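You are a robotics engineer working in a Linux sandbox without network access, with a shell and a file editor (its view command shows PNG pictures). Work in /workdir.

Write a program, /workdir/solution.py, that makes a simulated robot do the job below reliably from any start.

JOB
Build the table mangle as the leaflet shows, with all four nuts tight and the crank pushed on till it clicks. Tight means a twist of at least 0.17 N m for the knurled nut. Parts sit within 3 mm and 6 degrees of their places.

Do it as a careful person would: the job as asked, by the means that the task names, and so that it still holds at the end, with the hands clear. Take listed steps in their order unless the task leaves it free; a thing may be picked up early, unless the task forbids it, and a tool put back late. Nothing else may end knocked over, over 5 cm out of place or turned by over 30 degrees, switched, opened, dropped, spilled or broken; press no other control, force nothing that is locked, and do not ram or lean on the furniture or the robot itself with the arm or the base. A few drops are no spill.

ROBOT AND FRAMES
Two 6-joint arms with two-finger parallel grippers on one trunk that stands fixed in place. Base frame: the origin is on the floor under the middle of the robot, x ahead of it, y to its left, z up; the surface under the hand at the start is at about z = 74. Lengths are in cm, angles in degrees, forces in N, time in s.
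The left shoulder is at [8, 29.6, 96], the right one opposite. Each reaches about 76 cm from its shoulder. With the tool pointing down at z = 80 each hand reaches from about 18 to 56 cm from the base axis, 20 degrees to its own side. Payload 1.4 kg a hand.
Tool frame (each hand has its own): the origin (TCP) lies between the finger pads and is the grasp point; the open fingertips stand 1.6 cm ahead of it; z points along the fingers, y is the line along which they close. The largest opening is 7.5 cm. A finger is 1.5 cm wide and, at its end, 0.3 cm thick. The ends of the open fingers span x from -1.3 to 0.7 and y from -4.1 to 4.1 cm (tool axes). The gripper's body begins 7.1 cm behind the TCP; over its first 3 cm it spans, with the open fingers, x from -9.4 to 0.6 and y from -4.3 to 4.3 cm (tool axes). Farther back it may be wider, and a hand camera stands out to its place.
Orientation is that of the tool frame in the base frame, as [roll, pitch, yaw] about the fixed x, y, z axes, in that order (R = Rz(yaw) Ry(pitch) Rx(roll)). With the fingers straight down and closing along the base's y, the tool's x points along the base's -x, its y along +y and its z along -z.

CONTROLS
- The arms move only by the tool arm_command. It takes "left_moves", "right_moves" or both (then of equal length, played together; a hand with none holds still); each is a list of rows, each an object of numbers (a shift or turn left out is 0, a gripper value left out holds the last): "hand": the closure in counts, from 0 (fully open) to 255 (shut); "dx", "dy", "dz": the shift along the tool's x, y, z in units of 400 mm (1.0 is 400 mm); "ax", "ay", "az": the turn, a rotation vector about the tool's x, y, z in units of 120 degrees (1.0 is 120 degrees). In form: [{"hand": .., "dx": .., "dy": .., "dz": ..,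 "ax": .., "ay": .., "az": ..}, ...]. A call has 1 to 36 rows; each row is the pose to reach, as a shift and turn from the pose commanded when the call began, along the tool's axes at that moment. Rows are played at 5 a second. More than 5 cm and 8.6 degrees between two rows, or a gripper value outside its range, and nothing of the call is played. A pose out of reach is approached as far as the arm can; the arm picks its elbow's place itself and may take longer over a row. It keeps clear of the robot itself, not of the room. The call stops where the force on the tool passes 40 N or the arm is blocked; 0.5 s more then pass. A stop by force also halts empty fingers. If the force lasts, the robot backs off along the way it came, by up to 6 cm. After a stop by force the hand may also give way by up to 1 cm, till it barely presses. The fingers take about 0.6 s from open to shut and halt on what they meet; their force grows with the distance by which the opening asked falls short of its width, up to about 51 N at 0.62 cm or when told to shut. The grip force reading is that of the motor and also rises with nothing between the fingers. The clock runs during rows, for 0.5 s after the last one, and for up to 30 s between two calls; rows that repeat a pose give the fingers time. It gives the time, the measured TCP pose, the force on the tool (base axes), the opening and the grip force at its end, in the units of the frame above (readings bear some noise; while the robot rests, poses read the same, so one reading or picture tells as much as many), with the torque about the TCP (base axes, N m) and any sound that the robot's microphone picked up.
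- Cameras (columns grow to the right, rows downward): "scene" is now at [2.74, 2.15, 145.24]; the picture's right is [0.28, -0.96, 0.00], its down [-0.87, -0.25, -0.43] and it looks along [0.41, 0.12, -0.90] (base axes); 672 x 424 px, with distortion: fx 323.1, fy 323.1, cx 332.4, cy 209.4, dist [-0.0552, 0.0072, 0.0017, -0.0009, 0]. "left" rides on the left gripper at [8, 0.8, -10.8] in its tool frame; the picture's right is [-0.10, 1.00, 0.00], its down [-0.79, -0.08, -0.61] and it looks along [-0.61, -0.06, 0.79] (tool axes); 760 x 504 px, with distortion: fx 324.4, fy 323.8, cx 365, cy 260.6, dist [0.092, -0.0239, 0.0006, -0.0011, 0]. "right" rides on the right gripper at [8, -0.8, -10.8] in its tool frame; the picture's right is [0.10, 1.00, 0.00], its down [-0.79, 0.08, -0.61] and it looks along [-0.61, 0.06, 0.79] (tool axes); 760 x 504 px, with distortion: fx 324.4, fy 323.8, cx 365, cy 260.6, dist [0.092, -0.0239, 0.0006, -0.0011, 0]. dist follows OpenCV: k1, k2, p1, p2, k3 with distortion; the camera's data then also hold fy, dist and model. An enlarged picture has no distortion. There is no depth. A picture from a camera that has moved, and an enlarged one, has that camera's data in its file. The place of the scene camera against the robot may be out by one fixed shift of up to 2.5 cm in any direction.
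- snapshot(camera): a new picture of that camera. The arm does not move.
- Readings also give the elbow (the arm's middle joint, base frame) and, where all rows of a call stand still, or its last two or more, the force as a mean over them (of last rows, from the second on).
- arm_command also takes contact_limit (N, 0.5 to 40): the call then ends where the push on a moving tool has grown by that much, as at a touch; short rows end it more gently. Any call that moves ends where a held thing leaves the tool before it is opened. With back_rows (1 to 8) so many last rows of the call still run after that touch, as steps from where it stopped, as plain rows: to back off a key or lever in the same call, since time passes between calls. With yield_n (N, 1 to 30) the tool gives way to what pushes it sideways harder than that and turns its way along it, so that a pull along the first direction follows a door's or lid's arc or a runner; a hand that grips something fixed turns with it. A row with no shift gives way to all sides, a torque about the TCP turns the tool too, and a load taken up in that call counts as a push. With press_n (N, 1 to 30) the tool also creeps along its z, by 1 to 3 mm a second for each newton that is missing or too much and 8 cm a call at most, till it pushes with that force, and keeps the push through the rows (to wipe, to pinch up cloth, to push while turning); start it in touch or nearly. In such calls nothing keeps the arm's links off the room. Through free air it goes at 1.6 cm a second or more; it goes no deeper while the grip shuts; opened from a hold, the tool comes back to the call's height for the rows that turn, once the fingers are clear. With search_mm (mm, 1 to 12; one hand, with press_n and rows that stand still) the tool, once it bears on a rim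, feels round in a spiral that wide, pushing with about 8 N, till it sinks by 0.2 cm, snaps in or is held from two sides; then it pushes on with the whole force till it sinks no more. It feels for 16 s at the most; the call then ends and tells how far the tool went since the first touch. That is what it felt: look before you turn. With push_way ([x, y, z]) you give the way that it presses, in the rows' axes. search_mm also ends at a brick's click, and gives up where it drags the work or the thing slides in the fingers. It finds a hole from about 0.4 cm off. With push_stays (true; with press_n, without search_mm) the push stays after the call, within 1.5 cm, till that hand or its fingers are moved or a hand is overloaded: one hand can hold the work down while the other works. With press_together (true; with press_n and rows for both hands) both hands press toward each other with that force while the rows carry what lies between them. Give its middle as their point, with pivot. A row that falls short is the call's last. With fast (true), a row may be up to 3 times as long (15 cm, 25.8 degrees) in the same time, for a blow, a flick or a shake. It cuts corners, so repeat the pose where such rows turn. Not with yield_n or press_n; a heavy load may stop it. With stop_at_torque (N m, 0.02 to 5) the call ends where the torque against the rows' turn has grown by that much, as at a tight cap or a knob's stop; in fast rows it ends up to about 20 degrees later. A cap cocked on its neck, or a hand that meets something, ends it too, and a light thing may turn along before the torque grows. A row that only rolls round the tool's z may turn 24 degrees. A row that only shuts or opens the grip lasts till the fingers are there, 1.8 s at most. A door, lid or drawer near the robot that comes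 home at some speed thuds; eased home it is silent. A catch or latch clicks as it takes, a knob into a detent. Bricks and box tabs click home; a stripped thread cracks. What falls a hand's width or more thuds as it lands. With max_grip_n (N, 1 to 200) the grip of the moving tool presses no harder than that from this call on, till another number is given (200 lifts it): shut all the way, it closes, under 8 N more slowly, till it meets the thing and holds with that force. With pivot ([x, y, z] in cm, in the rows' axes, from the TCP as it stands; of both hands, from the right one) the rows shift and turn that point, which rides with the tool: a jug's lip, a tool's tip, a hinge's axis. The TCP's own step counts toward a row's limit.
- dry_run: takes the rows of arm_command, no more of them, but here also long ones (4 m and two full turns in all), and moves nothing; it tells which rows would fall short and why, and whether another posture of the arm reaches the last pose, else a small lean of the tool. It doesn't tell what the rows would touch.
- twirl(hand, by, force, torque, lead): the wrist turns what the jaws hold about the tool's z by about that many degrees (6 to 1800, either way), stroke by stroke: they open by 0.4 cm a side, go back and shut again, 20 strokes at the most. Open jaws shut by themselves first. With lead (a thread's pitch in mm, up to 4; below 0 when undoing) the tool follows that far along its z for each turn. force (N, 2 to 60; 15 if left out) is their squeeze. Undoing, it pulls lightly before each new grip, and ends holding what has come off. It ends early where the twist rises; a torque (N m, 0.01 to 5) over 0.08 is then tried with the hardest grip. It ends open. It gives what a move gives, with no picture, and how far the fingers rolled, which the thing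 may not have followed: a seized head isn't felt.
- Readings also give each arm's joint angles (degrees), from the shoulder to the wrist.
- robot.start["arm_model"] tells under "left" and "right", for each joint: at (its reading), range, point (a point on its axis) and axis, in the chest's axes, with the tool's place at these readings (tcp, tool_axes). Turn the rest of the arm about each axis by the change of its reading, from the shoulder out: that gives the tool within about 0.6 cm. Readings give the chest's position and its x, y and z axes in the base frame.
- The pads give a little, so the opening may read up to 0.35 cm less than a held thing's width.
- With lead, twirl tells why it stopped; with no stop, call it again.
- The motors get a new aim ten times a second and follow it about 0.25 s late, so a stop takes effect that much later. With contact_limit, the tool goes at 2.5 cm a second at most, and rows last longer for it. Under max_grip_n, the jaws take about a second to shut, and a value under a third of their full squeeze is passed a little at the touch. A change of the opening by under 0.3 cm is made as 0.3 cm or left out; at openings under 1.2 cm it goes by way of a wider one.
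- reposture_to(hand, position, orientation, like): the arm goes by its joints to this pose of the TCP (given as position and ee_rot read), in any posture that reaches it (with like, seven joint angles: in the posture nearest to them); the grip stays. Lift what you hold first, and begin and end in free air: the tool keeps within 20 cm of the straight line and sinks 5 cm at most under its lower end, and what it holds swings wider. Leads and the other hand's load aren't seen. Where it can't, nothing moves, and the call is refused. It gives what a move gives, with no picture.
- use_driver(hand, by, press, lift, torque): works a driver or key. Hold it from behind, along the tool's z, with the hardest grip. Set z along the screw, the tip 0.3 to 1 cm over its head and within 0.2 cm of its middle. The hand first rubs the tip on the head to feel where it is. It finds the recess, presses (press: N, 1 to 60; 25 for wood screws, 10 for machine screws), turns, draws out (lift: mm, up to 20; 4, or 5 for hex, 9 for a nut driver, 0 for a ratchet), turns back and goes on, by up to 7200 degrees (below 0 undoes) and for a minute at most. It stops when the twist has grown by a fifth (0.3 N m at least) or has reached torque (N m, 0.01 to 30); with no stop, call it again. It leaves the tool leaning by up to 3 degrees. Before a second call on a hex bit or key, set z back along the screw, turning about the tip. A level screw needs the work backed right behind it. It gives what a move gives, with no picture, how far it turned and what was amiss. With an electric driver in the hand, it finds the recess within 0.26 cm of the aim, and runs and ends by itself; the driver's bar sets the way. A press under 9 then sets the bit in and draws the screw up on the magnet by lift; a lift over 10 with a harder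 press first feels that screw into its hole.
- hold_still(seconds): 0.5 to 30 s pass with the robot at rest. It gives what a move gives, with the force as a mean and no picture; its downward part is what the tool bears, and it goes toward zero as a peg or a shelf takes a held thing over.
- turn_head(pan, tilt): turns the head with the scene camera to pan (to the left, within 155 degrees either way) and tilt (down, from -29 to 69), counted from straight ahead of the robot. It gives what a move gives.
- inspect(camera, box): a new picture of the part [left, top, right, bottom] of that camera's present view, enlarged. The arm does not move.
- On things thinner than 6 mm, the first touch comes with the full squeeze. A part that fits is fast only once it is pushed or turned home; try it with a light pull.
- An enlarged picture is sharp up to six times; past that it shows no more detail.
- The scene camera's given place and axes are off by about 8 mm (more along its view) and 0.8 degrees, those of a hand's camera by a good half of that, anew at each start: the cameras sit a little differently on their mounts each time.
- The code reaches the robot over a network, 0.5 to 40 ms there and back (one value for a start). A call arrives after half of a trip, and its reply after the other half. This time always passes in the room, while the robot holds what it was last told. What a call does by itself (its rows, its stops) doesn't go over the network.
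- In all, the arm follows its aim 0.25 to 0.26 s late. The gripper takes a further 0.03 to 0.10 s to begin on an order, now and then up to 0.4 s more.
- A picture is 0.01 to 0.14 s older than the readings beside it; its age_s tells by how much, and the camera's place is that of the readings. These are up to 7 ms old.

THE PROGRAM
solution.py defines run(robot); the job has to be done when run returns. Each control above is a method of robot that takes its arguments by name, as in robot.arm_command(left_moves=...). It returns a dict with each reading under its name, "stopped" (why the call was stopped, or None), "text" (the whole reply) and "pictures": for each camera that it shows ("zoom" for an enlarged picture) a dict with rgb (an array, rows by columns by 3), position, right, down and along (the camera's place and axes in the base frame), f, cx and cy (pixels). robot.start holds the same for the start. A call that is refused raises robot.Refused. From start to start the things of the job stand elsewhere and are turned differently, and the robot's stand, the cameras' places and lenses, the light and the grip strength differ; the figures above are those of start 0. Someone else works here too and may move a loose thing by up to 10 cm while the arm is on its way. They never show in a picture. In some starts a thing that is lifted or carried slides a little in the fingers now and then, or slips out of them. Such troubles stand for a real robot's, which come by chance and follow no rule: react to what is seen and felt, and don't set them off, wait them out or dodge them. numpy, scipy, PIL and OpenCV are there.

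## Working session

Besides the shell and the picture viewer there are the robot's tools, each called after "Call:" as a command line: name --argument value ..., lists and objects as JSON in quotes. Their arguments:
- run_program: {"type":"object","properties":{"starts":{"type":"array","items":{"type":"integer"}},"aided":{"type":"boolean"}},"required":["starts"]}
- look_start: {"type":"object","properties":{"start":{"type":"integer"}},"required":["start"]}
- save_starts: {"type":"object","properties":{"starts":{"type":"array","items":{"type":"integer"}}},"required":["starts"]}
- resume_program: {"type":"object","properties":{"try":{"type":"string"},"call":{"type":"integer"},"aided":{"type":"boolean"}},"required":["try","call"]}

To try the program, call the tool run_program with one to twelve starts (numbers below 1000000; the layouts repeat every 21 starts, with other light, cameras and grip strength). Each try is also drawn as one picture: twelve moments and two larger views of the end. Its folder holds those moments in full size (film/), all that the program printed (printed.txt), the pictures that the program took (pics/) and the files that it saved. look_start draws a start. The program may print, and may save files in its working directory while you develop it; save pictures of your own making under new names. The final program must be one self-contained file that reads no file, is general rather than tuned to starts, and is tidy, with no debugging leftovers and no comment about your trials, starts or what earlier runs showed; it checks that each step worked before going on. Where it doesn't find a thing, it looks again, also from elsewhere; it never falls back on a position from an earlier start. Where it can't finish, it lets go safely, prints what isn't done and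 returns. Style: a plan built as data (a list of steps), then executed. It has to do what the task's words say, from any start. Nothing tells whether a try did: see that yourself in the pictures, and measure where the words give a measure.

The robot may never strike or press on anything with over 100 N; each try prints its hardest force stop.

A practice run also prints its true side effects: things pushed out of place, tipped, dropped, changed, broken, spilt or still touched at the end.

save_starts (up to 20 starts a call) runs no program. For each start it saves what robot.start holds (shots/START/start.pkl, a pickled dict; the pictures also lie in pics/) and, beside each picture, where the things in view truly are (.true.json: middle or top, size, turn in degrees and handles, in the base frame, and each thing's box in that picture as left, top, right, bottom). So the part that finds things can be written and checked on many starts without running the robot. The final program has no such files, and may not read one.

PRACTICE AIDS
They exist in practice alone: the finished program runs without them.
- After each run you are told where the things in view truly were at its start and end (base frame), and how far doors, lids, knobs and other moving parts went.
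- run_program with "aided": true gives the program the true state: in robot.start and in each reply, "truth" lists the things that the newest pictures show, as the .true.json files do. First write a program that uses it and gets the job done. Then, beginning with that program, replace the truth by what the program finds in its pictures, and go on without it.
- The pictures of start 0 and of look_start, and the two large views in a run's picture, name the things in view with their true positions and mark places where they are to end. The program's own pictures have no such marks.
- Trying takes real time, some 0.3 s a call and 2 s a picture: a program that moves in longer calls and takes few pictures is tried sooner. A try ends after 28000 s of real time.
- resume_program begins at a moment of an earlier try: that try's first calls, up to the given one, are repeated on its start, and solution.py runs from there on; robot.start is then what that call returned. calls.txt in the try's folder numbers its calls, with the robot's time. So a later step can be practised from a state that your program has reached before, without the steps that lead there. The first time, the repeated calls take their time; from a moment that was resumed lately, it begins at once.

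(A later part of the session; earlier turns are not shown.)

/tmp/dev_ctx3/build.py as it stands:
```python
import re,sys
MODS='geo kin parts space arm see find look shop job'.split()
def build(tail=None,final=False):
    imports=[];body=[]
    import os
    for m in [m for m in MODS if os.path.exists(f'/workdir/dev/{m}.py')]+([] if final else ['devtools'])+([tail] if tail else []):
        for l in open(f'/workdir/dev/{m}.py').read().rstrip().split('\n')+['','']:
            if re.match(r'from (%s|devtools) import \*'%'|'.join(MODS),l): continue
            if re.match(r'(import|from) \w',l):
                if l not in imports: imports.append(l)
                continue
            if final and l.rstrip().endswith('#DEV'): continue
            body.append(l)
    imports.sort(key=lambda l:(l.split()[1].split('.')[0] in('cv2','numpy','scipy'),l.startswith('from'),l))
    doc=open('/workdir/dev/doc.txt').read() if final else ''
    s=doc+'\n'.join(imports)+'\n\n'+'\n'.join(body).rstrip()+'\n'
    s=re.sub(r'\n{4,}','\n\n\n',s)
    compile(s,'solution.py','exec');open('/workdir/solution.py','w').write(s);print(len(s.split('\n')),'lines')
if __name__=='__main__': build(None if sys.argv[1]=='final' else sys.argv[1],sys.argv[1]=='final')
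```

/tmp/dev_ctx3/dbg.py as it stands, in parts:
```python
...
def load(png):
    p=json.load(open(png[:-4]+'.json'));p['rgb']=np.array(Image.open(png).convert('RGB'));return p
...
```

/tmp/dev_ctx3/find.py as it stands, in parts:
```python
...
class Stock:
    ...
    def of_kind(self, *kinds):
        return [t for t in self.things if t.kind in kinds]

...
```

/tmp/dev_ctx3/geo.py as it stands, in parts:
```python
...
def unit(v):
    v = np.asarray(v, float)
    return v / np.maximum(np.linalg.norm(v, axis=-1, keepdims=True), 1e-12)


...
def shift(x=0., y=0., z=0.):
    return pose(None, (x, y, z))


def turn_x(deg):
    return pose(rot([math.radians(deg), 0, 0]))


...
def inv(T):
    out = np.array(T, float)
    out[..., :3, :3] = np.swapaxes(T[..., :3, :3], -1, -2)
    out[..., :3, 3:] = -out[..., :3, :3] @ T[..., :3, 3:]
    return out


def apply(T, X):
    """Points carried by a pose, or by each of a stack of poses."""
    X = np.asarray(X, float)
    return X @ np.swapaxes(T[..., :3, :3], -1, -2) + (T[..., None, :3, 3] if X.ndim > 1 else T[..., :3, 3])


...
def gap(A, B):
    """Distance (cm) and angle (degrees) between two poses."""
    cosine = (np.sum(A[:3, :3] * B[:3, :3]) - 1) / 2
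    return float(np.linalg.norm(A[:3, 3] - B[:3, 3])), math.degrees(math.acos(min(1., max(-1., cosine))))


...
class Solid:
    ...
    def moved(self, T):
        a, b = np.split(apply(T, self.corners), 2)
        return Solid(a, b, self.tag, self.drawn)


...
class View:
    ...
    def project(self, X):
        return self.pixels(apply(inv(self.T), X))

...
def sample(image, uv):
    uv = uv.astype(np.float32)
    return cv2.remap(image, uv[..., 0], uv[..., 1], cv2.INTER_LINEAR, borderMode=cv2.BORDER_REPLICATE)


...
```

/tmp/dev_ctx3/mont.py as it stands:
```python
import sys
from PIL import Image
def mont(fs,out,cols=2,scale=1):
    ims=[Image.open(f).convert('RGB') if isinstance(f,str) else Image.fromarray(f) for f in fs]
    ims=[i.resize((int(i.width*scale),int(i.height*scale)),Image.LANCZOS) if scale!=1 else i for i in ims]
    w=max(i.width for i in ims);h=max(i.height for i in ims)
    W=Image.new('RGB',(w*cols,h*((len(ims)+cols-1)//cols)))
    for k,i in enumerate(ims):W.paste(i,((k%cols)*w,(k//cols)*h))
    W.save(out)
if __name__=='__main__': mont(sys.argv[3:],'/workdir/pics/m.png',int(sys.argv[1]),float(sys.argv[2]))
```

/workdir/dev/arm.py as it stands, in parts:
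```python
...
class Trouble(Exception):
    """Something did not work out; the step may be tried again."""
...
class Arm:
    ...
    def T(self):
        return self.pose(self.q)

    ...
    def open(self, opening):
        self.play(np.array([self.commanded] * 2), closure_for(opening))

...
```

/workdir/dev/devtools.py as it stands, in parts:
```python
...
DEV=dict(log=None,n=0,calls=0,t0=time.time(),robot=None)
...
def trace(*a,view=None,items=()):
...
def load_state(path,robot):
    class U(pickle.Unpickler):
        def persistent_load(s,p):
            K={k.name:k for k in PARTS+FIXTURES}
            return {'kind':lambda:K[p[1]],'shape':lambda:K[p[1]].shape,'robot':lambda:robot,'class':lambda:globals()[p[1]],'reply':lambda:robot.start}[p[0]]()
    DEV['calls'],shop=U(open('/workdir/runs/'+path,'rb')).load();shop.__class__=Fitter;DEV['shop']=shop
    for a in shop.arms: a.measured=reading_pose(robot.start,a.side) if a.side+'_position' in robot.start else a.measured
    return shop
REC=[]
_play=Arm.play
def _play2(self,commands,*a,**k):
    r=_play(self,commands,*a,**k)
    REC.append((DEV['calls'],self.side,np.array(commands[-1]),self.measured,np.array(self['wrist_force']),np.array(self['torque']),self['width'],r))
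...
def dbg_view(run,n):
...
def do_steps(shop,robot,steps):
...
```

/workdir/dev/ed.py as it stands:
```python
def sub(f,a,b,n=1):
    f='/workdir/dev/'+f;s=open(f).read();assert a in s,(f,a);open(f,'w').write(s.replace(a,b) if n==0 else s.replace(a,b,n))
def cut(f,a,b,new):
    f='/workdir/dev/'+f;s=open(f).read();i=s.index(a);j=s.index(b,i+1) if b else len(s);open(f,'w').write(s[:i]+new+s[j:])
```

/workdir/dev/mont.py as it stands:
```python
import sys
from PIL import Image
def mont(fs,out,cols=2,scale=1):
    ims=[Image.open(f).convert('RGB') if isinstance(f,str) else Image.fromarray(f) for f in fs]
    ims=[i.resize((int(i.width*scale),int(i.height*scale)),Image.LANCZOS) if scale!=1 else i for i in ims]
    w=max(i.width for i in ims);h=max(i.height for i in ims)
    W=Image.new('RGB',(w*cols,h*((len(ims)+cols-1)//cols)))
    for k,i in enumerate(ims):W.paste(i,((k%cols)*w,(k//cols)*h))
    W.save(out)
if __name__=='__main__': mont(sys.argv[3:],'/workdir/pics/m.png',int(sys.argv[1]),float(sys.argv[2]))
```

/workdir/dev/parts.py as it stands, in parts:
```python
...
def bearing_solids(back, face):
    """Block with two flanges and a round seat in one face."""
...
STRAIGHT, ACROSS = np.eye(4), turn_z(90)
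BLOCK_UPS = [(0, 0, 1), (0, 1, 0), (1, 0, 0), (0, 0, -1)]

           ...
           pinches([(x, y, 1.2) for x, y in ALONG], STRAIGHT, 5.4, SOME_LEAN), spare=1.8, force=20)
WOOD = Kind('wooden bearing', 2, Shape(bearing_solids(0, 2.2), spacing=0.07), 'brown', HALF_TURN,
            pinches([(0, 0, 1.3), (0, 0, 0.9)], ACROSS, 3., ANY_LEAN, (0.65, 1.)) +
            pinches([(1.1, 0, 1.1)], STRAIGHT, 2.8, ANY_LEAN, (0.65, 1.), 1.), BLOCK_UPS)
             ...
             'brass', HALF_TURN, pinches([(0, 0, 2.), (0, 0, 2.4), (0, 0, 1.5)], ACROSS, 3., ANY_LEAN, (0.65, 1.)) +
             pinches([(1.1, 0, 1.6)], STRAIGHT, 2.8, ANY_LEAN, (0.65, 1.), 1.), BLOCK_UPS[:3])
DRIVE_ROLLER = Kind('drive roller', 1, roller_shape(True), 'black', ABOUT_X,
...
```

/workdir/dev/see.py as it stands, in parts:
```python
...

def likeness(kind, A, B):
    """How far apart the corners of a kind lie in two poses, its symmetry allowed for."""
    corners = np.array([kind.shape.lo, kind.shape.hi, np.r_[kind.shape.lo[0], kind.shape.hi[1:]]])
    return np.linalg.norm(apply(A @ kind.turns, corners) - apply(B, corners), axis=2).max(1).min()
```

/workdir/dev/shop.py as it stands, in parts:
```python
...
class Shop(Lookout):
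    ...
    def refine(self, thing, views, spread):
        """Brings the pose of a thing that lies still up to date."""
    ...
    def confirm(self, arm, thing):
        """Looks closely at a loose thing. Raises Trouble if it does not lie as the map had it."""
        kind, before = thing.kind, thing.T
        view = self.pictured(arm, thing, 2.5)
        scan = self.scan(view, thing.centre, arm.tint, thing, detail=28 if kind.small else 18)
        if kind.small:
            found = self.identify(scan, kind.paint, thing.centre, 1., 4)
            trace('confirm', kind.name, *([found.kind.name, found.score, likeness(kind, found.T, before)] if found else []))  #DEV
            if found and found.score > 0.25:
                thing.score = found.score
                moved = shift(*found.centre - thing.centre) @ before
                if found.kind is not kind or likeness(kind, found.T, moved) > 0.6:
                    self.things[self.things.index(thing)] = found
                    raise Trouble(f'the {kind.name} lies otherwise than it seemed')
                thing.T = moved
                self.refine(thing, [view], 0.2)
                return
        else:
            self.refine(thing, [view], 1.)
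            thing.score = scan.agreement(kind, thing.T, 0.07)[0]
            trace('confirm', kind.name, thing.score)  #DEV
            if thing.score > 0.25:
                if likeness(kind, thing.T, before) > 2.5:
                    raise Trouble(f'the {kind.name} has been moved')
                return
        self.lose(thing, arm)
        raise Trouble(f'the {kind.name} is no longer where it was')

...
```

```bash
cd /workdir/dev; ../L ' (refine|side|frame|held|confirm|lower) '
```

```text
c90 legs drip pan 2 12.84 left leans 25.12 25.00 [33.83 80.91 75.00] [29.00 77.00 74.00]
c97 gripped drip pan 5.47 20.20 [.07 -.08 0 .01 .25 -.03]
c103 legs drip pan 1 1.43 left leans 0 .23 [29.00 77.00 75.00] [44.42 33.50 74.99]
c110 gripped drip pan 5.47 21.10 [-.08 .04 .09 .17 -.12 .09]
c115 align drip pan .47 [-.11 -.21 1.73 -.40 -1.37 .04] sag [0 0 0 0 -.01 0]
c118 align drip pan .10 [.11 -.07 .85 -.24 -.44 .12] sag [-.02 0 0 .01 -.07 -.03]
c121 pushed [.12 .10 -.16 .17 -.44 .03] [-1.00 1.30 16.80]
c126 fitted drip pan .58 [.04 -.10 .02 -1.83 -.46 .01] #11
c127   TRUE drip pan [0 0 2.40] 0 tilt 0 [1.40 3.40]
c128 STATE 0 t=251 real=184
c128 legs wood 3 29.68 right leans -30.73 60 [26.63 -18.58 75.03] [28.45 -25.95 75.40]
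c135 gripped wood 2.89 50.50 [.38 .22 -.19 -.65 .69 -.28]
c141 legs wood 2 16.60 right leans -30 60 [29.00 -25.00 75.40] [29.00 -23.00 74.00]
c147 gripped wood 2.93 51.10 [.11 -.20 -.17 .90 .77 -.08]
c154 legs wood 1 4.06 left leans 30 29.47 [29.00 -23.00 75.10] [44.67 45.93 87.81]
c158 TROUBLE the wood lies otherwise than it seemed
c158 legs wood 3 29.80 right leans -29.70 60 [28.55 -22.79 74.87] [28.45 -22.05 75.40]
c166 gripped wood 2.93 51.10 [.10 .01 .01 -.19 .37 .12]
c172 legs wood 2 16.94 right leans -30 60 [29.00 -23.00 75.40] [26.00 -26.00 74.00]
c174 TROUBLE the wood lies otherwise than it seemed
c174 legs wood 2 16.78 right leans -30.04 60 [28.95 -22.35 75.21] [30 -23.00 74.00]
c177 TROUBLE the wood lies otherwise than it seemed
c177 legs wood 2 16.96 right leans -30.16 60 [28.94 -22.06 75.16] [29.00 -23.00 74.00]
c180 TROUBLE the wood lies otherwise than it seemed
c180 legs wood 2 17.18 right leans -29.65 60 [28.97 -22.42 75.23] [36.00 15.00 74.00]
c183 TROUBLE the wood lies otherwise than it seemed
c183 legs wood 2 16.71 right leans -29.43 60 [28.92 -22.11 75.24] [28.00 -24.00 74.00]
c186 TROUBLE the wood lies otherwise than it seemed
c186 Traceback (most recent call last):
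  File "solution.py", line 2196, in run
    try: f(robot)
         ~^^^^^^^
  File "solution.py", line 2232, in run
    do_steps(shop,robot,range(10))
    ~~~~~~~~^^^^^^^^^^^^^^^^^^^^^^
  File "solution.py", line 2224, in do_steps
    else: raise Trouble('gave up')
          ^^^^^^^^^^^^^^^^^^^^^^^^
<run_path>.Trouble: gave up

c186 END real=346
```

```bash
cd /workdir/dev; ../L ' (side|frame|lower|align) ' | sed -n '/c128 legs/,/c180/p'; ls ../runs/023*/dbg | tail -1; ls ../runs/023*/pics | grep png | tail -22 | tr '\n' ' '
```

```text
c128 legs wood 3 29.68 right leans -30.73 60 [26.63 -18.58 75.03] [28.45 -25.95 75.40]
c131 confirm wood wooden bearing .76 .25
c131 refine wood .77 [-.02 0 -.14] 1.37 #12
c133 refine wood .74 [.08 .10 .08] .68 #13
c135 gripped wood 2.89 50.50 [.38 .22 -.19 -.65 .69 -.28]
c138 held wood .76 [-.30 .02 .21 -.22 -1.29 -.04] #14
c141 legs wood 2 16.60 right leans -30 60 [29.00 -25.00 75.40] [29.00 -23.00 74.00]
c143 confirm wood wooden bearing .81 .82
c143 refine wood .77 [0 .01 -.10] 3.08 #15
c145 refine wood .70 [.07 .04 .01] 1.53 #16
c147 gripped wood 2.93 51.10 [.11 -.20 -.17 .90 .77 -.08]
c151 held wood .71 [-.03 .07 .10 -.01 1.46 -.19] #17
c154 legs wood 1 4.06 left leans 30 29.47 [29.00 -23.00 75.10] [44.67 45.93 87.81]
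c158 confirm wood wooden bearing .78 4.05
c158 TROUBLE the wood lies otherwise than it seemed
c158 legs wood 3 29.80 right leans -29.70 60 [28.55 -22.79 74.87] [28.45 -22.05 75.40]
c162 confirm wood wooden bearing .73 .16
c162 refine wood .80 [.02 -.01 -.19] 1.14 #18
c164 refine wood .82 [.07 0 .10] .90 #19
c166 gripped wood 2.93 51.10 [.10 .01 .01 -.19 .37 .12]
c169 held wood .62 [-.01 0 .09 -.44 -.59 -.61] #20
c172 legs wood 2 16.94 right leans -30 60 [29.00 -23.00 75.40] [26.00 -26.00 74.00]
c174 confirm wood wooden bearing .73 3.88
c174 TROUBLE the wood lies otherwise than it seemed
c174 legs wood 2 16.78 right leans -30.04 60 [28.95 -22.35 75.21] [30 -23.00 74.00]
c177 confirm wood wooden bearing .70 3.80
c177 TROUBLE the wood lies otherwise than it seemed
c177 legs wood 2 16.96 right leans -30.16 60 [28.94 -22.06 75.16] [29.00 -23.00 74.00]
c180 confirm wood wooden bearing .77 3.74
020.pkl
138_zoom.png 139_zoom.png 141_zoom.png 142_zoom.png 150_zoom.png 151_zoom.png 152_scene.png 156_zoom.png 159_zoom.png 164_zoom.png 170_zoom.png 172_zoom.png 178_zoom.png 186_zoom.png 191_zoom.png 193_zoom.png 199_zoom.png 204_zoom.png 208_zoom.png 211_zoom.png 215_zoom.png 218_zoom.png 
```

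```bash
cd /workdir/runs/023*; rm -f ../../pics/m.png; python3 ../../dev/mont.py 4 .5 dbg/012.jpg dbg/015.jpg dbg/017.jpg pics/186_zoom.png dbg/018.jpg dbg/020.jpg pics/204_zoom.png pics/208_zoom.png
```

```text
(no output)
```

View /workdir/pics/m.png

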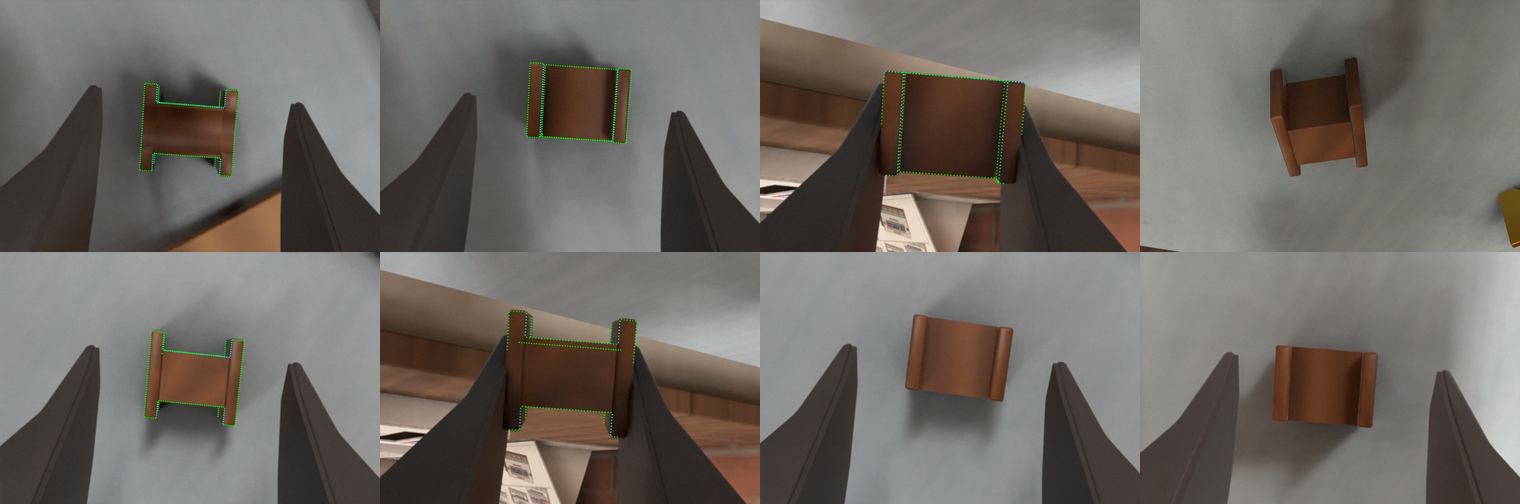

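```bash
cd /workdir; python3 - <<'E'
import json,glob,collections
D=collections.defaultdict(list)
for s in range(20):
    seen={}
    for f in glob.glob(f'shots/{s}/pics/*.true.json'):
        j=json.load(open(f));j=j if isinstance(j,list) else j.get('things',j)
        for t in j:
            seen[(t['name'],tuple(t['centre']))]=t
    for t in seen.values():
        if t['name'] in('wooden bearing','brass bearing','coil spring','knurled nut'): D[t['name']].append((s,t.get('tilt'),t['centre'][2]))
        if t['name']=='crank': print(s,t['centre'],t['yaw'])
for k,v in D.items(): print(k,len(v),[x for x in v if x[1]],collections.Counter(x[2] for x in v))
print(t)
E
```

```text
wooden bearing 40 [(1, 18, 75.7), (5, 33, 75.7), (6, 21, 75.5), (9, 20, 75.5), (12, 25, 75.8)] Counter({75.1: 33, 75.7: 2, 76.0: 2, 75.5: 2, 75.8: 1})
brass bearing 40 [(3, 90, 75.5), (3, 20, 76.5), (6, 20, 76.5), (10, 90, 75.5)] Counter({76.1: 32, 77.0: 4, 75.5: 2, 76.5: 2})
coil spring 40 [] Counter({75.3: 34, 76.2: 6})
knurled nut 64 [(0, 90, 75.1), (0, 28, 75.0), (5, 28, 75.0), (9, 90, 75.1), (12, 90, 75.1)] Counter({74.8: 45, 75.7: 14, 75.1: 3, 75.0: 2})
{'name': 'knurled nut', 'centre': [42.3, -28.2, 74.8], 'size': [2.4, 2.4, 1.6], 'yaw': 131.0, 'tilt': 0, 'foot_top_z': [74.0, 75.6]}
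```

```bash
cd /workdir/dev; cat > d4.py <<'E'
from devtools import *
def prof(view,T):
    out=[]
    eye=apply(inv(T),view.T[:3,3])
    for z,s in((2.2,1),(0,-1)):
        c=s*unit(eye-(0,0,z))[2]
        if c>0.1:
            X=np.array([[(x,y,z) for x in np.linspace(-.8,.8,9)] for y in np.linspace(-.62,.62,13)])
            p=np.log(sample(cv2.GaussianBlur(view.rgb.astype(np.float32).sum(2),(0,0),.8),view.project(apply(T,X))).mean(1)+10)
            out.append((z,round(c,2),'%.3f'%p.std(),np.round((p-p.mean())*100).astype(int)))
    return out
for n in range(12,21):
    v=dbg_view(23,n);print(n,prof(v,v.items[0]))
# scene zooms of upright woods
class R: start={}
DEV['log']=open('/dev/null','w')
E
python3 d4.py; sed -n 1,22p s5.py
```

```text
12 [(0, np.float64(1.0), '0.168', array([ -5,   7,  20,  23,  14,   8,   9,   9,   2,  -6, -19, -28, -33]))]
13 [(0, np.float64(1.0), '0.156', array([ -6,   5,  20,  21,   9,   4,   9,  11,   6,  -4, -16, -26, -32]))]
14 [(0, np.float64(1.0), '0.174', array([-21, -20, -18, -15, -10,   1,  15,  24,  27,  22,  13,  -2, -16]))]
15 []
16 []
17 []
18 [(0, np.float64(1.0), '0.005', array([-1,  0,  0,  0,  0,  1,  0,  0,  0, -1, -1,  0,  0]))]
19 [(0, np.float64(1.0), '0.025', array([-5, -3, -2, -2, -1, -1,  0,  0,  1,  1,  2,  3,  5]))]
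20 [(0, np.float64(1.0), '0.082', array([-11, -12, -10,  -9,  -6,  -2,   2,   4,   6,   7,   8,   9,  13]))]
from dbg import *
from devtools import *
import sys,find
find.trace=lambda *a:print('   ',*['%.2f'%x if isinstance(x,float) else x for x in a]) if a[0]=='small' else 0
def survey(d): return stitch(load(sorted(glob.glob(d+'/pics/*_scene.png'))[1]),[load(p) for p in sorted(glob.glob(d+'/pics/*_zoom.png'))[:9]])
ims=[]
for s in map(int,sys.argv[1:]):
    t0=time.time();v=survey('../runs/013_start%d'%s);S=Stock()
    sc=Scan(v,TABLE_MIDDLE);S.outline=sc.table()
    for k in (FRAME,LEAFLET,BOARD,PEG_BOARD,RAIL): S.find_large(sc,k,1.5)
    for i in range(2):
        C=true_level(v,S.things)@inv(v.T);S.carry(C);v.T=C@v.T
    S.things=[];sc=Scan(v,TABLE_MIDDLE);S.outline=sc.table()
    for k in (FRAME,LEAFLET): S.find_large(sc,k)
    sc.keep_to(S.outline)
    for k in [RAIL,DRIVE_ROLLER,TOP_ROLLER,BOARD,PEG_BOARD,PAN,CRANK]: S.find_large(sc,k)
    t1=time.time();print(s,*['%s %.2f'%(t.kind.name[:4],t.score) for t in S.things]);S.find_small(sc)
    Tr=pickle.load(open('../runs/013_start%d/truth.pkl'%s,'rb'))[0];d=np.array(Tr[0]['centre'])-S.frame.centre;d[2]=0;E=[];P=[]
    for t in Tr:
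        c=S.of_kind(NAMES[t['name']]);e=min([t['centre']-x.centre-d for x in c]+[np.ones(3)*99],key=np.linalg.norm);E.append(e);P.append(t['centre'])
    E=np.array(E);P=np.array(P)-Tr[0]['centre'];ok=np.linalg.norm(E,axis=1)<1.5;R=np.c_[-P[:,1],P[:,0],0*P[:,0]];E-=R*(E[ok]*R[ok]).sum()/(R[ok]**2).sum()
    print('    err',*['%.1f'%np.linalg.norm(e) for e in E],'missing',[k.name for k in S.missing()],'%.0fs %.0fs'%(t1-t0,time.time()-t1))
```

```bash
cd /workdir/dev; cat > /tmp/e.py <<'E'
from ed import *
sub('parts.py',"BLOCK_UPS = [(0, 0, 1), (0, 1, 0), (1, 0, 0), (0, 0, -1)]","BLOCK_UPS = [(0, 0, 1), (0, 1, 0), (1, 0, 0)]\nWOOD_HEIGHT = 2.2\nTURNED_OVER = shift(z=WOOD_HEIGHT) @ turn_x(180)")
sub('parts.py',"bearing_solids(0, 2.2)","bearing_solids(0, WOOD_HEIGHT)")
sub('parts.py',"BLOCK_UPS[:3]","BLOCK_UPS")
sub('see.py',"def likeness(kind, A, B):",'''def seat_misread(view, T):
    """Whether the shading of a wooden bearing shows its round seat on the face that the pose has flat, or the other way."""
    eye = apply(inv(T), view.T[:3, 3])
    ys, height = np.linspace(-0.62, 0.62, 13), WOOD_HEIGHT * (eye[2] > 0)
    if abs(unit(eye - (0, 0, height))[2]) < 0.45:
        return False
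    patch = np.array([[(x, y, height) for x in np.linspace(-0.8, 0.8, 9)] for y in ys])
    light = np.log(sample(view.rgb.sum(2, dtype=np.float32), view.project(apply(T, patch))).mean(1) + 10)
    bend = np.std(light - np.polyval(np.polyfit(ys, light, 1), ys))
    trace('seat', height, bend * 100, light.std() * 100)  #DEV
    return bend < 0.012 and light.std() < 0.06 if height else bend > 0.035


def likeness(kind, A, B):''')
sub('shop.py',"""                if found.kind is not kind or likeness(kind, found.T, moved) > 0.6:
                    self.things[self.things.index(thing)] = found
                    raise Trouble(f'the {kind.name} lies otherwise than it seemed')
                thing.T = moved
                self.refine(thing, [view], 0.2)
                return
""","""                if kind is WOOD and (found.T[:3, 2] @ moved[:3, 2] < -0.5):
                    found.T = found.T @ TURNED_OVER
                if found.kind is not kind or likeness(kind, found.T, moved) > 0.9:
                    self.things[self.things.index(thing)] = found
                    raise Trouble(f'the {kind.name} lies otherwise than it seemed')
                thing.T = min(found.T @ kind.turns, key=lambda T: gap(T, moved)[1]) if len(kind.turns) < 3 else moved
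                self.refine(thing, [view], 0.2)
                if kind is WOOD and seat_misread(view, thing.T):
                    thing.T = thing.T @ TURNED_OVER
                    raise Trouble(f'the seat of the {kind.name} is on its other face')
                return
""")
sub('devtools.py',"    return shop\nREC","    return shop\ndef upright(shop):\n    for t in shop.of_kind(WOOD):\n        if t.T[2,2]<-.5: t.T=t.T@TURNED_OVER\nREC")
E
PYTHONPATH=. python3 /tmp/e.py; cat > e5.py <<'E'
from devtools import *
@guarded
def run(robot):
    shop=load_state('023_start8/state_0.pkl',robot);L,R=shop.arms;upright(shop)
    do_steps(shop,robot,range(1,10))
E
python3 build.py e5
```

```text
2256 lines
```

Call:
resume_program --try "023_start8" --call 38 --aided true

```text
start 8: the program ran to its end; ended at 485 s after 262 calls; force stops 1, the hardest at 55 N; side effects: mg spring1 is still touched; picture: runs/024_start8/film.png
truly, at the start (base frame, cm): mangle frame middle [45.2, 33.2, 84.7], turned -92.0 degrees; drip pan middle [35.7, 79.3, 75.0], turned -73.0 degrees; drive roller middle [42.4, 53.1, 77.4], turned 90.0 degrees; top roller middle [41.0, 61.8, 77.4], turned -90.0 degrees; wooden bearing middle [63.8, 18.1, 75.1], turned -170.0 degrees; brass bearing middle [41.4, -24.0, 76.1], turned 152.0 degrees; coil spring middle [45.2, 5.8, 75.3], turned 93.0 degrees; feed board middle [40.3, -2.7, 74.6], turned -90.0 degrees; wooden bearing middle [27.1, -18.4, 75.1], turned -32.0 degrees; brass bearing middle [59.1, -0.9, 76.1], turned -85.0 degrees; coil spring middle [21.8, 28.4, 75.3], turned -90.0 degrees; feed board middle [50.8, -2.1, 74.6], turned -95.0 degrees; top rail middle [29.1, 29.9, 75.9], turned -87.0 degrees;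 knurled nut middle [55.0, -6.9, 74.8], turned 68.0 degrees; knurled nut middle [41.8, 14.7, 74.8], turned -166.0 degrees; knurled nut middle [22.5, 13.1, 74.8], turned 1.0 degrees
truly, at the end (base frame, cm): mangle frame middle [45.2, 33.2, 84.7], turned -92.0 degrees; drip pan middle [35.7, 79.3, 75.0], turned -73.0 degrees; drive roller middle [45.3, 34.7, 82.2], turned 178.0 degrees; top roller middle [45.2, 33.1, 87.1], turned -2.0 degrees; wooden bearing middle [44.7, 20.6, 80.7], turned 88.0 degrees; brass bearing middle [44.8, 20.7, 89.6], turned -92.0 degrees; coil spring middle [45.2, 5.8, 75.3], turned 93.0 degrees; feed board middle [40.3, -2.7, 74.6], turned -90.0 degrees; wooden bearing middle [45.6, 45.6, 80.7], turned 88.0 degrees; brass bearing middle [45.7, 45.7, 89.6], turned -92.0 degrees; coil spring middle [45.7, 46.0, 94.8], turned 110.0 degrees; feed board middle [50.8, -2.1, 74.6], turned -95.0 degrees; top rail middle [29.1, 29.9, 75.9], turned -87.0 degrees; knurled nut middle [55.0, -6.9, 74.8], turned 68.0 degrees; knurled nut middle [41.8, 14.7, 74.8], turned -166.0 degrees; knurled nut middle [22.5, 13.1, 74.8], turned 1.0 degrees
```

```bash
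cd /workdir/dev; sed -n '36,40p;126,130p' ../runs/023*/calls.txt; ../L ' (refine|side|frame|held|confirm|lower) '
```

```text
36 87.1 s arm_command
37 88.1 s arm_command
38 88.1 s inspect
39 92.5 s arm_command
40 92.5 s inspect
126 249.2 s inspect
127 250.3 s snapshot
128 251.4 s hold_still
129 260.8 s arm_command
130 263.3 s arm_command
c128 legs wood 1 2.73 left leans 15.73 14.47 [26.63 -18.58 75.03] [44.67 45.93 87.81]
c131 seat 2.20 6.15 6.46
c135 gripped wood 2.89 51.10 [-.01 .09 .01 -.53 -.02 -.06]
c140 align wood .35 [-.10 .25 11.85 1.95 -.27 -.38] sag [0 .01 0 -.03 0 .04]
c142 align wood .17 [-.16 -.08 11.10 .36 -.16 .09] sag [-.02 .02 -.03 -.05 -.09 .06]
c144 align wood .02 [-.05 -.07 11.00 .26 -.06 -.05] sag [-.01 .02 -.03 -.01 -.13 .06]
c148 REPLY arm_command {} t: 123.8 | left joints allow a turn about the tool's z of: [90.0, -150.0] | heard: thud
c152 fitted wood .60 [.04 0 .14 .70 .10 -.51] #10
c153   TRUE wood [12.51 .04 6.70] 0 tilt 0 [5.60 7.80]
c154 STATE 1 t=129 real=117
c154 legs wood 2 13.24 left leans 29.70 30 [62.74 18.39 75.04] [25.00 71.00 74.00]
c156 seat 2.20 6.28 7.63
c160 gripped wood 2.70 51.20 [-.20 -.01 -.02 -.19 -.34 -.15]
c167 legs wood 1 .55 left leans 0 -.45 [25.00 71.00 75.10] [44.00 20.75 87.74]
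c169 seat 2.20 7.94 13.17
c173 gripped wood 2.89 50.70 [-.04 -.06 .02 .15 .01 -.11]
c178 align wood .15 [-.10 .07 11.93 .60 -.28 .03] sag [-.01 .02 .01 .07 -.07 .02]
c180 align wood .07 [-.08 .01 11.07 .18 .10 -.20] sag [-.02 .04 0 .07 -.07 .03]
c184 REPLY arm_command {} t: 186.4 | left joints allow a turn about the tool's z of: [130.0, -110.0] | heard: thud
c188 fitted wood .67 [-.03 -.05 .03 -.74 -.23 -.67] #21
c189   TRUE wood [-12.51 -.04 6.70] -1.00 tilt 0 [5.60 7.80]
c189   TRUE wood [12.51 .04 6.70] 0 tilt 0 [5.60 7.80]
c190 STATE 2 t=192 real=202
c190 legs drive roller 1 .13 left leans 5.05 4.90 [41.23 53.37 77.39] [44.16 33.42 81.94]
c196 gripped drive roller 4.98 51.20 [-.07 -.02 -.08 .39 -.37 .09]
c200 align drive roller .28 [.15 .25 9.71 .39 -.71 -.13] sag [-.13 .08 .21 -.25 -.52 .36]
c203 align drive roller .12 [.16 -.05 9.16 .36 -.40 .41] sag [-.21 .04 .21 -.34 -.67 .16]
c214 fitted drive roller .57 [.19 -.06 -.06 -1.65 -.88 .12] #29
c215   TRUE drive roller [1.60 -.04 8.20] 90 tilt 90 [5.50 10.90]
c216 STATE 3 t=231 real=258
c216 legs top roller 1 .07 left leans -.36 -.01 [39.72 62.12 77.40] [44.35 33.47 87.01]
c222 gripped top roller 4.98 50.90 [-.02 .03 -.13 .08 .11 .04]
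c226 align top roller .43 [.75 .07 5.06 .10 -2.32 .22] sag [0 0 0 0 0 0]
c229 align top roller 1.14 [.59 .04 4.14 .60 -5.70 .78] sag [-.46 .07 .09 -.45 -1.69 -.19]
c233 align top roller .32 [-.22 -.14 3.92 -.05 .31 .29] sag [.05 .05 .33 -.20 .30 -.17]
c236 align top roller .17 [-.04 -.23 4.13 -.09 -.20 -.18] sag [.08 .01 .31 -.15 .35 -.13]
c239 align top roller .12 [.05 -.20 4.18 -.14 -.43 -.08] sag [.05 -.05 .29 -.04 .32 -.11]
c245 align top roller 1.46 [-.11 -.16 4.91 -.11 -5.17 -.36] sag [.09 -.10 .37 -.10 .44 -.23]
c249 align top roller .37 [.11 -.06 3.97 .02 .54 -.45] sag [-.07 -.11 .39 .04 -.23 -.15]
c252 align top roller .07 [-.03 -.05 4.03 .02 .49 -.01] sag [-.07 -.11 .43 .04 -.08 -.08]
c260 fitted top roller .61 [-.10 .07 -.08 .06 -.17 .01] #49
c261   TRUE top roller [0 0 13.10] -90 tilt 90 [10.50 15.80]
c262 STATE 4 t=289 real=352
c262 legs brass 1 7.94 left leans 45.90 44.09 [58.26 -.64 76.03] [44.62 45.96 88.00]
c268 gripped brass 2.93 51.10 [.18 -.02 0 -.13 .50 .32]
c273 align brass .31 [.04 -.07 3.69 -.13 -1.00 -.06] sag [.17 -.09 .09 .10 .37 -.11]
c275 align brass .21 [-.13 -.24 2.71 -.04 -.08 .19] sag [.20 -.09 .11 .13 .45 -.16]
c277 align brass .06 [-.12 -.08 2.78 -.06 -.29 -.21] sag [.22 -.06 .13 .19 .56 -.16]
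c285 fitted brass .60 [.03 .19 -.25 -1.19 -.63 -.06] #59
c286   TRUE brass [12.51 -.06 15.60] -180 tilt 3 [13.50 17.80]
c287 STATE 5 t=326 real=412
c287 legs brass 2 10.39 right leans -.23 0 [40.91 -23.91 76.05] [24.00 -20 74.00]
c293 REPLY arm_command {} t: 338.0 | right joints allow a turn about the tool's z of: [170.0, -70.0] | stops so far: 1, the hardest at 55 N | stopped in row 3 (right hand
c293 TROUBLE the right arm was stopped: stopped in row 3 (right hand): the force on the tool passed its limit at 55 N (the readings are from after the stop); the commande
c293 legs brass 2 11.55 right leans -.84 0 [41.29 -23.99 75.46] [34.00 -21.00 74.00]
c295 TROUBLE the brass lies otherwise than it seemed
c295 legs brass 2 18.70 right leans -29.79 60 [42.40 -24.96 75.29] [32.00 -23.00 74.00]
c297 TROUBLE the brass lies otherwise than it seemed
c297 legs brass 2 11.35 right leans -.71 0 [41.75 -25.64 75.77] [26.00 -26.00 74.00]
c303 gripped brass 2.93 51.40 [-.07 -.06 -.14 .05 -.34 -.43]
c309 legs brass 1 4.91 left leans 30 29.51 [26.00 -26.00 76.10] [43.80 20.63 87.82]
c319 gripped brass 2.93 51.60 [-.09 -.04 -.05 -.08 .03 .05]
c323 align brass .29 [.07 -.16 3.35 -.92 .60 -.32] sag [.21 .09 .11 -.12 .88 .26]
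c325 align brass .12 [.12 0 2.73 .32 -.01 -.36] sag [.22 .07 .14 -.09 .94 .33]
c333 fitted brass .58 [.03 .22 -.32 -.40 -1.49 -1.71] #72
c334   TRUE brass [-12.51 -.04 15.60] -180 tilt 1 [13.50 17.80]
c334   TRUE brass [12.51 -.06 15.60] -180 tilt 3 [13.50 17.80]
c335 STATE 6 t=405 real=515
c335 legs spring 1 .86 left leans 12.41 14.82 [44.37 5.87 75.29] [44.34 46.03 90.45]
c338 TROUBLE the spring lies otherwise than it seemed
c338 legs spring 1 1.46 left leans -12.40 -14.99 [20.78 28.38 75.29] [44.34 46.03 90.45]
c345 gripped spring 1.60 50.70 [-.11 .07 -.06 -.37 -.11 .33]
c350 align spring .43 [-.04 -.13 2.15 -.18 .79 .19] sag [-.01 .11 .05 -.07 -.11 .08]
c352 align spring .14 [.04 .11 1.58 -.59 .17 -.46] sag [-.01 .14 .05 .08 .08 .25]
c357 align spring .13 [-.13 .13 2.20 -.58 .39 -.39] sag [.02 .21 .13 .37 .30 .52]
c359 align spring .06 [-.03 .04 1.61 .22 -.61 .15] sag [.02 .21 .14 .36 .29 .51]
c364 align spring .06 [-.16 .14 2.29 .09 .47 .17] sag [.05 .22 .18 .36 .40 .46]
c366 align spring .12 [-.04 -.02 1.77 .21 -.88 .31] sag [.06 .19 .13 .37 .30 .31]
c371 align spring .09 [-.12 -.11 2.33 .11 .33 -.09] sag [.06 .20 .13 .36 .32 .33]
c373 align spring .12 [.06 .01 1.73 .36 -.99 -.15] sag [.05 .19 .12 .33 .29 .34]
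c378 align spring .13 [-.19 .06 2.23 -.03 .61 -.22] sag [.05 .20 .13 .31 .32 .38]
c380 align spring .12 [0 .05 1.74 .30 -.85 -.21] sag [.05 .20 .12 .29 .32 .41]
c385 align spring .12 [.02 .09 2.30 .02 .61 .33] sag [.06 .22 .13 .28 .39 .34]
c387 align spring .11 [-.03 -.03 1.65 .10 -.85 .11] sag [.06 .22 .13 .29 .39 .34]
c390 TROUBLE the spring does not go in
c390 Traceback (most recent call last):
  File "solution.py", line 2219, in run
    try: f(robot)
         ~^^^^^^^
  File "solution.py", line 2255, in run
    do_steps(shop,robot,range(1,10))
    ~~~~~~~~^^^^^^^^^^^^^^^^^^^^^^^^
  File "solution.py", line 2243, in do_steps
    try: r=shop.fit(PLAN[i]);break
           ~~~~~~~~^^^^^^^^^
  File "solution.py", line 2139, in fit
    self.insert(arm, step, place, release)
    ~~~~~~~~~~~^^^^^^^^^^^^^^^^^^^^^^^^^^^
  File "solution.py", line 2084, in insert
    raise Trouble(f'the {step.kind.name} does not go in')
<run_path>.Trouble: the spring does not go in

c390 END real=643
```

```bash
cd /workdir; python3 - <<'E'
import json,glob
S={}
for s in range(20):
    for f in glob.glob(f'shots/{s}/pics/*.true.json'):
        j=json.load(open(f));j=j if isinstance(j,list) else j.get('things',j)
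        for t in j:
            if not t.get('tilt') or 'roller' in t['name']: S.setdefault(t['name'],set()).add(tuple(t['size']))
print(S)
E
./L ' (side|confirm|frame) ' | sed -n '/c222 gripped/,/c252/p;/c287 legs/,/c293 TROUBLE/p;/c345 gripped/,/c366/p'
```

```text
{'mangle frame': {(30.0, 18.8, 21.4)}, 'drip pan': {(20.0, 5.5, 2.0)}, 'drive roller': {(5.0, 5.0, 31.6)}, 'top roller': {(5.0, 5.0, 28.8)}, 'wooden bearing': {(3.0, 2.8, 2.2)}, 'brass bearing': {(3.0, 2.8, 4.2)}, 'coil spring': {(1.8, 1.8, 2.6)}, 'feed board': {(27.6, 4.8, 1.2)}, 'top rail': {(27.6, 8.2, 3.8)}, 'knurled nut': {(2.4, 2.4, 1.6)}}
c222 gripped top roller 4.98 50.90 [-.02 .03 -.13 .08 .11 .04]
c226 held top roller .55 [-.23 0 .16 -.08 -.65 -.15] #33
c226 align top roller .43 [.75 .07 5.06 .10 -2.32 .22] sag [0 0 0 0 0 0]
c229 held top roller .35 [-.30 -.01 .15 -.13 -4.57 -.63] #35
c229 align top roller 1.14 [.59 .04 4.14 .60 -5.70 .78] sag [-.46 .07 .09 -.45 -1.69 -.19]
c233 held top roller .22 [-.31 .01 .26 -.09 -5.10 -1.24] #37
c233 align top roller .32 [-.22 -.14 3.92 -.05 .31 .29] sag [.05 .05 .33 -.20 .30 -.17]
c236 held top roller .21 [-.34 .02 .31 -.08 -5.42 -1.20] #39
c236 align top roller .17 [-.04 -.23 4.13 -.09 -.20 -.18] sag [.08 .01 .31 -.15 .35 -.13]
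c239 held top roller .21 [-.32 .01 .30 -.06 -5.79 -1.18] #41
c239 align top roller .12 [.05 -.20 4.18 -.14 -.43 -.08] sag [.05 -.05 .29 -.04 .32 -.11]
c240 lower 3.25 [-.01 -.07 3.24 .11 -.25 0] [.90 .10 -4.40]
c241 lower 2.35 [-.02 -.04 2.43 .10 -.26 .10] [.10 .10 -5.00]
c242 lower .35 [-.18 .02 .72 -.05 .75 .36] [1.10 3.40 1.00]
c245 held top roller .48 [-.24 0 .25 .19 -11.18 -.40] #43
c245 align top roller 1.46 [-.11 -.16 4.91 -.11 -5.17 -.36] sag [.09 -.10 .37 -.10 .44 -.23]
c249 held top roller .50 [-.20 0 .27 .36 -10.53 -.34] #45
c249 align top roller .37 [.11 -.06 3.97 .02 .54 -.45] sag [-.07 -.11 .39 .04 -.23 -.15]
c252 held top roller .59 [-.07 0 .26 .39 -10.53 -.34] #47
c287 legs brass 2 10.39 right leans -.23 0 [40.91 -23.91 76.05] [24.00 -20 74.00]
c290 refine brass .66 [.04 .02 -.19] .75 #60
c292 refine brass .08 [.15 -.03 .03] .39 #61
c293 REPLY arm_command {} t: 338.0 | right joints allow a turn about the tool's z of: [170.0, -70.0] | stops so far: 1, the hardest at 55 N | stopped in row 3 (right hand
c293 TROUBLE the right arm was stopped: stopped in row 3 (right hand): the force on the tool passed its limit at 55 N (the readings are from after the stop); the commande
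c345 gripped spring 1.60 50.70 [-.11 .07 -.06 -.37 -.11 .33]
c350 held spring .70 [-.13 -.01 .18 .62 1.68 .11] #76
c350 align spring .43 [-.04 -.13 2.15 -.18 .79 .19] sag [-.01 .11 .05 -.07 -.11 .08]
c352 held spring .77 [-.13 0 .17 .86 1.51 .19] #78
c352 align spring .14 [.04 .11 1.58 -.59 .17 -.46] sag [-.01 .14 .05 .08 .08 .25]
c353 lower .65 [-.04 0 .64 -.48 .05 -.23] [.30 -.20 .80]
c354 lower -.12 [-.14 .04 .35 -.45 .75 -.36] [1.30 -2.40 8.90]
c357 held spring .71 [-.16 -.01 .21 .93 1.75 .20] #80
c357 align spring .13 [-.13 .13 2.20 -.58 .39 -.39] sag [.02 .21 .13 .37 .30 .52]
c359 held spring .77 [-.12 0 .16 .93 1.38 .20] #82
c359 align spring .06 [-.03 .04 1.61 .22 -.61 .15] sag [.02 .21 .14 .36 .29 .51]
c360 lower .65 [-.01 -.07 .72 .24 -.42 .13] [1.20 .50 -.20]
c361 lower -.12 [-.08 -.03 .30 .17 .80 0] [1.60 -2.50 8.00]
c364 held spring .72 [-.15 -.01 .20 1.00 1.79 .21] #84
c364 align spring .06 [-.16 .14 2.29 .09 .47 .17] sag [.05 .22 .18 .36 .40 .46]
c366 held spring .77 [-.11 -.01 .15 .95 1.28 .21] #86
```

```bash
cd /workdir/runs/024*; rm -f ../../pics/m.png; python3 ../../dev/mont.py 2 .9 dbg/060.jpg dbg/061.jpg dbg/078.jpg dbg/084.jpg
```

```text
(no output)
```

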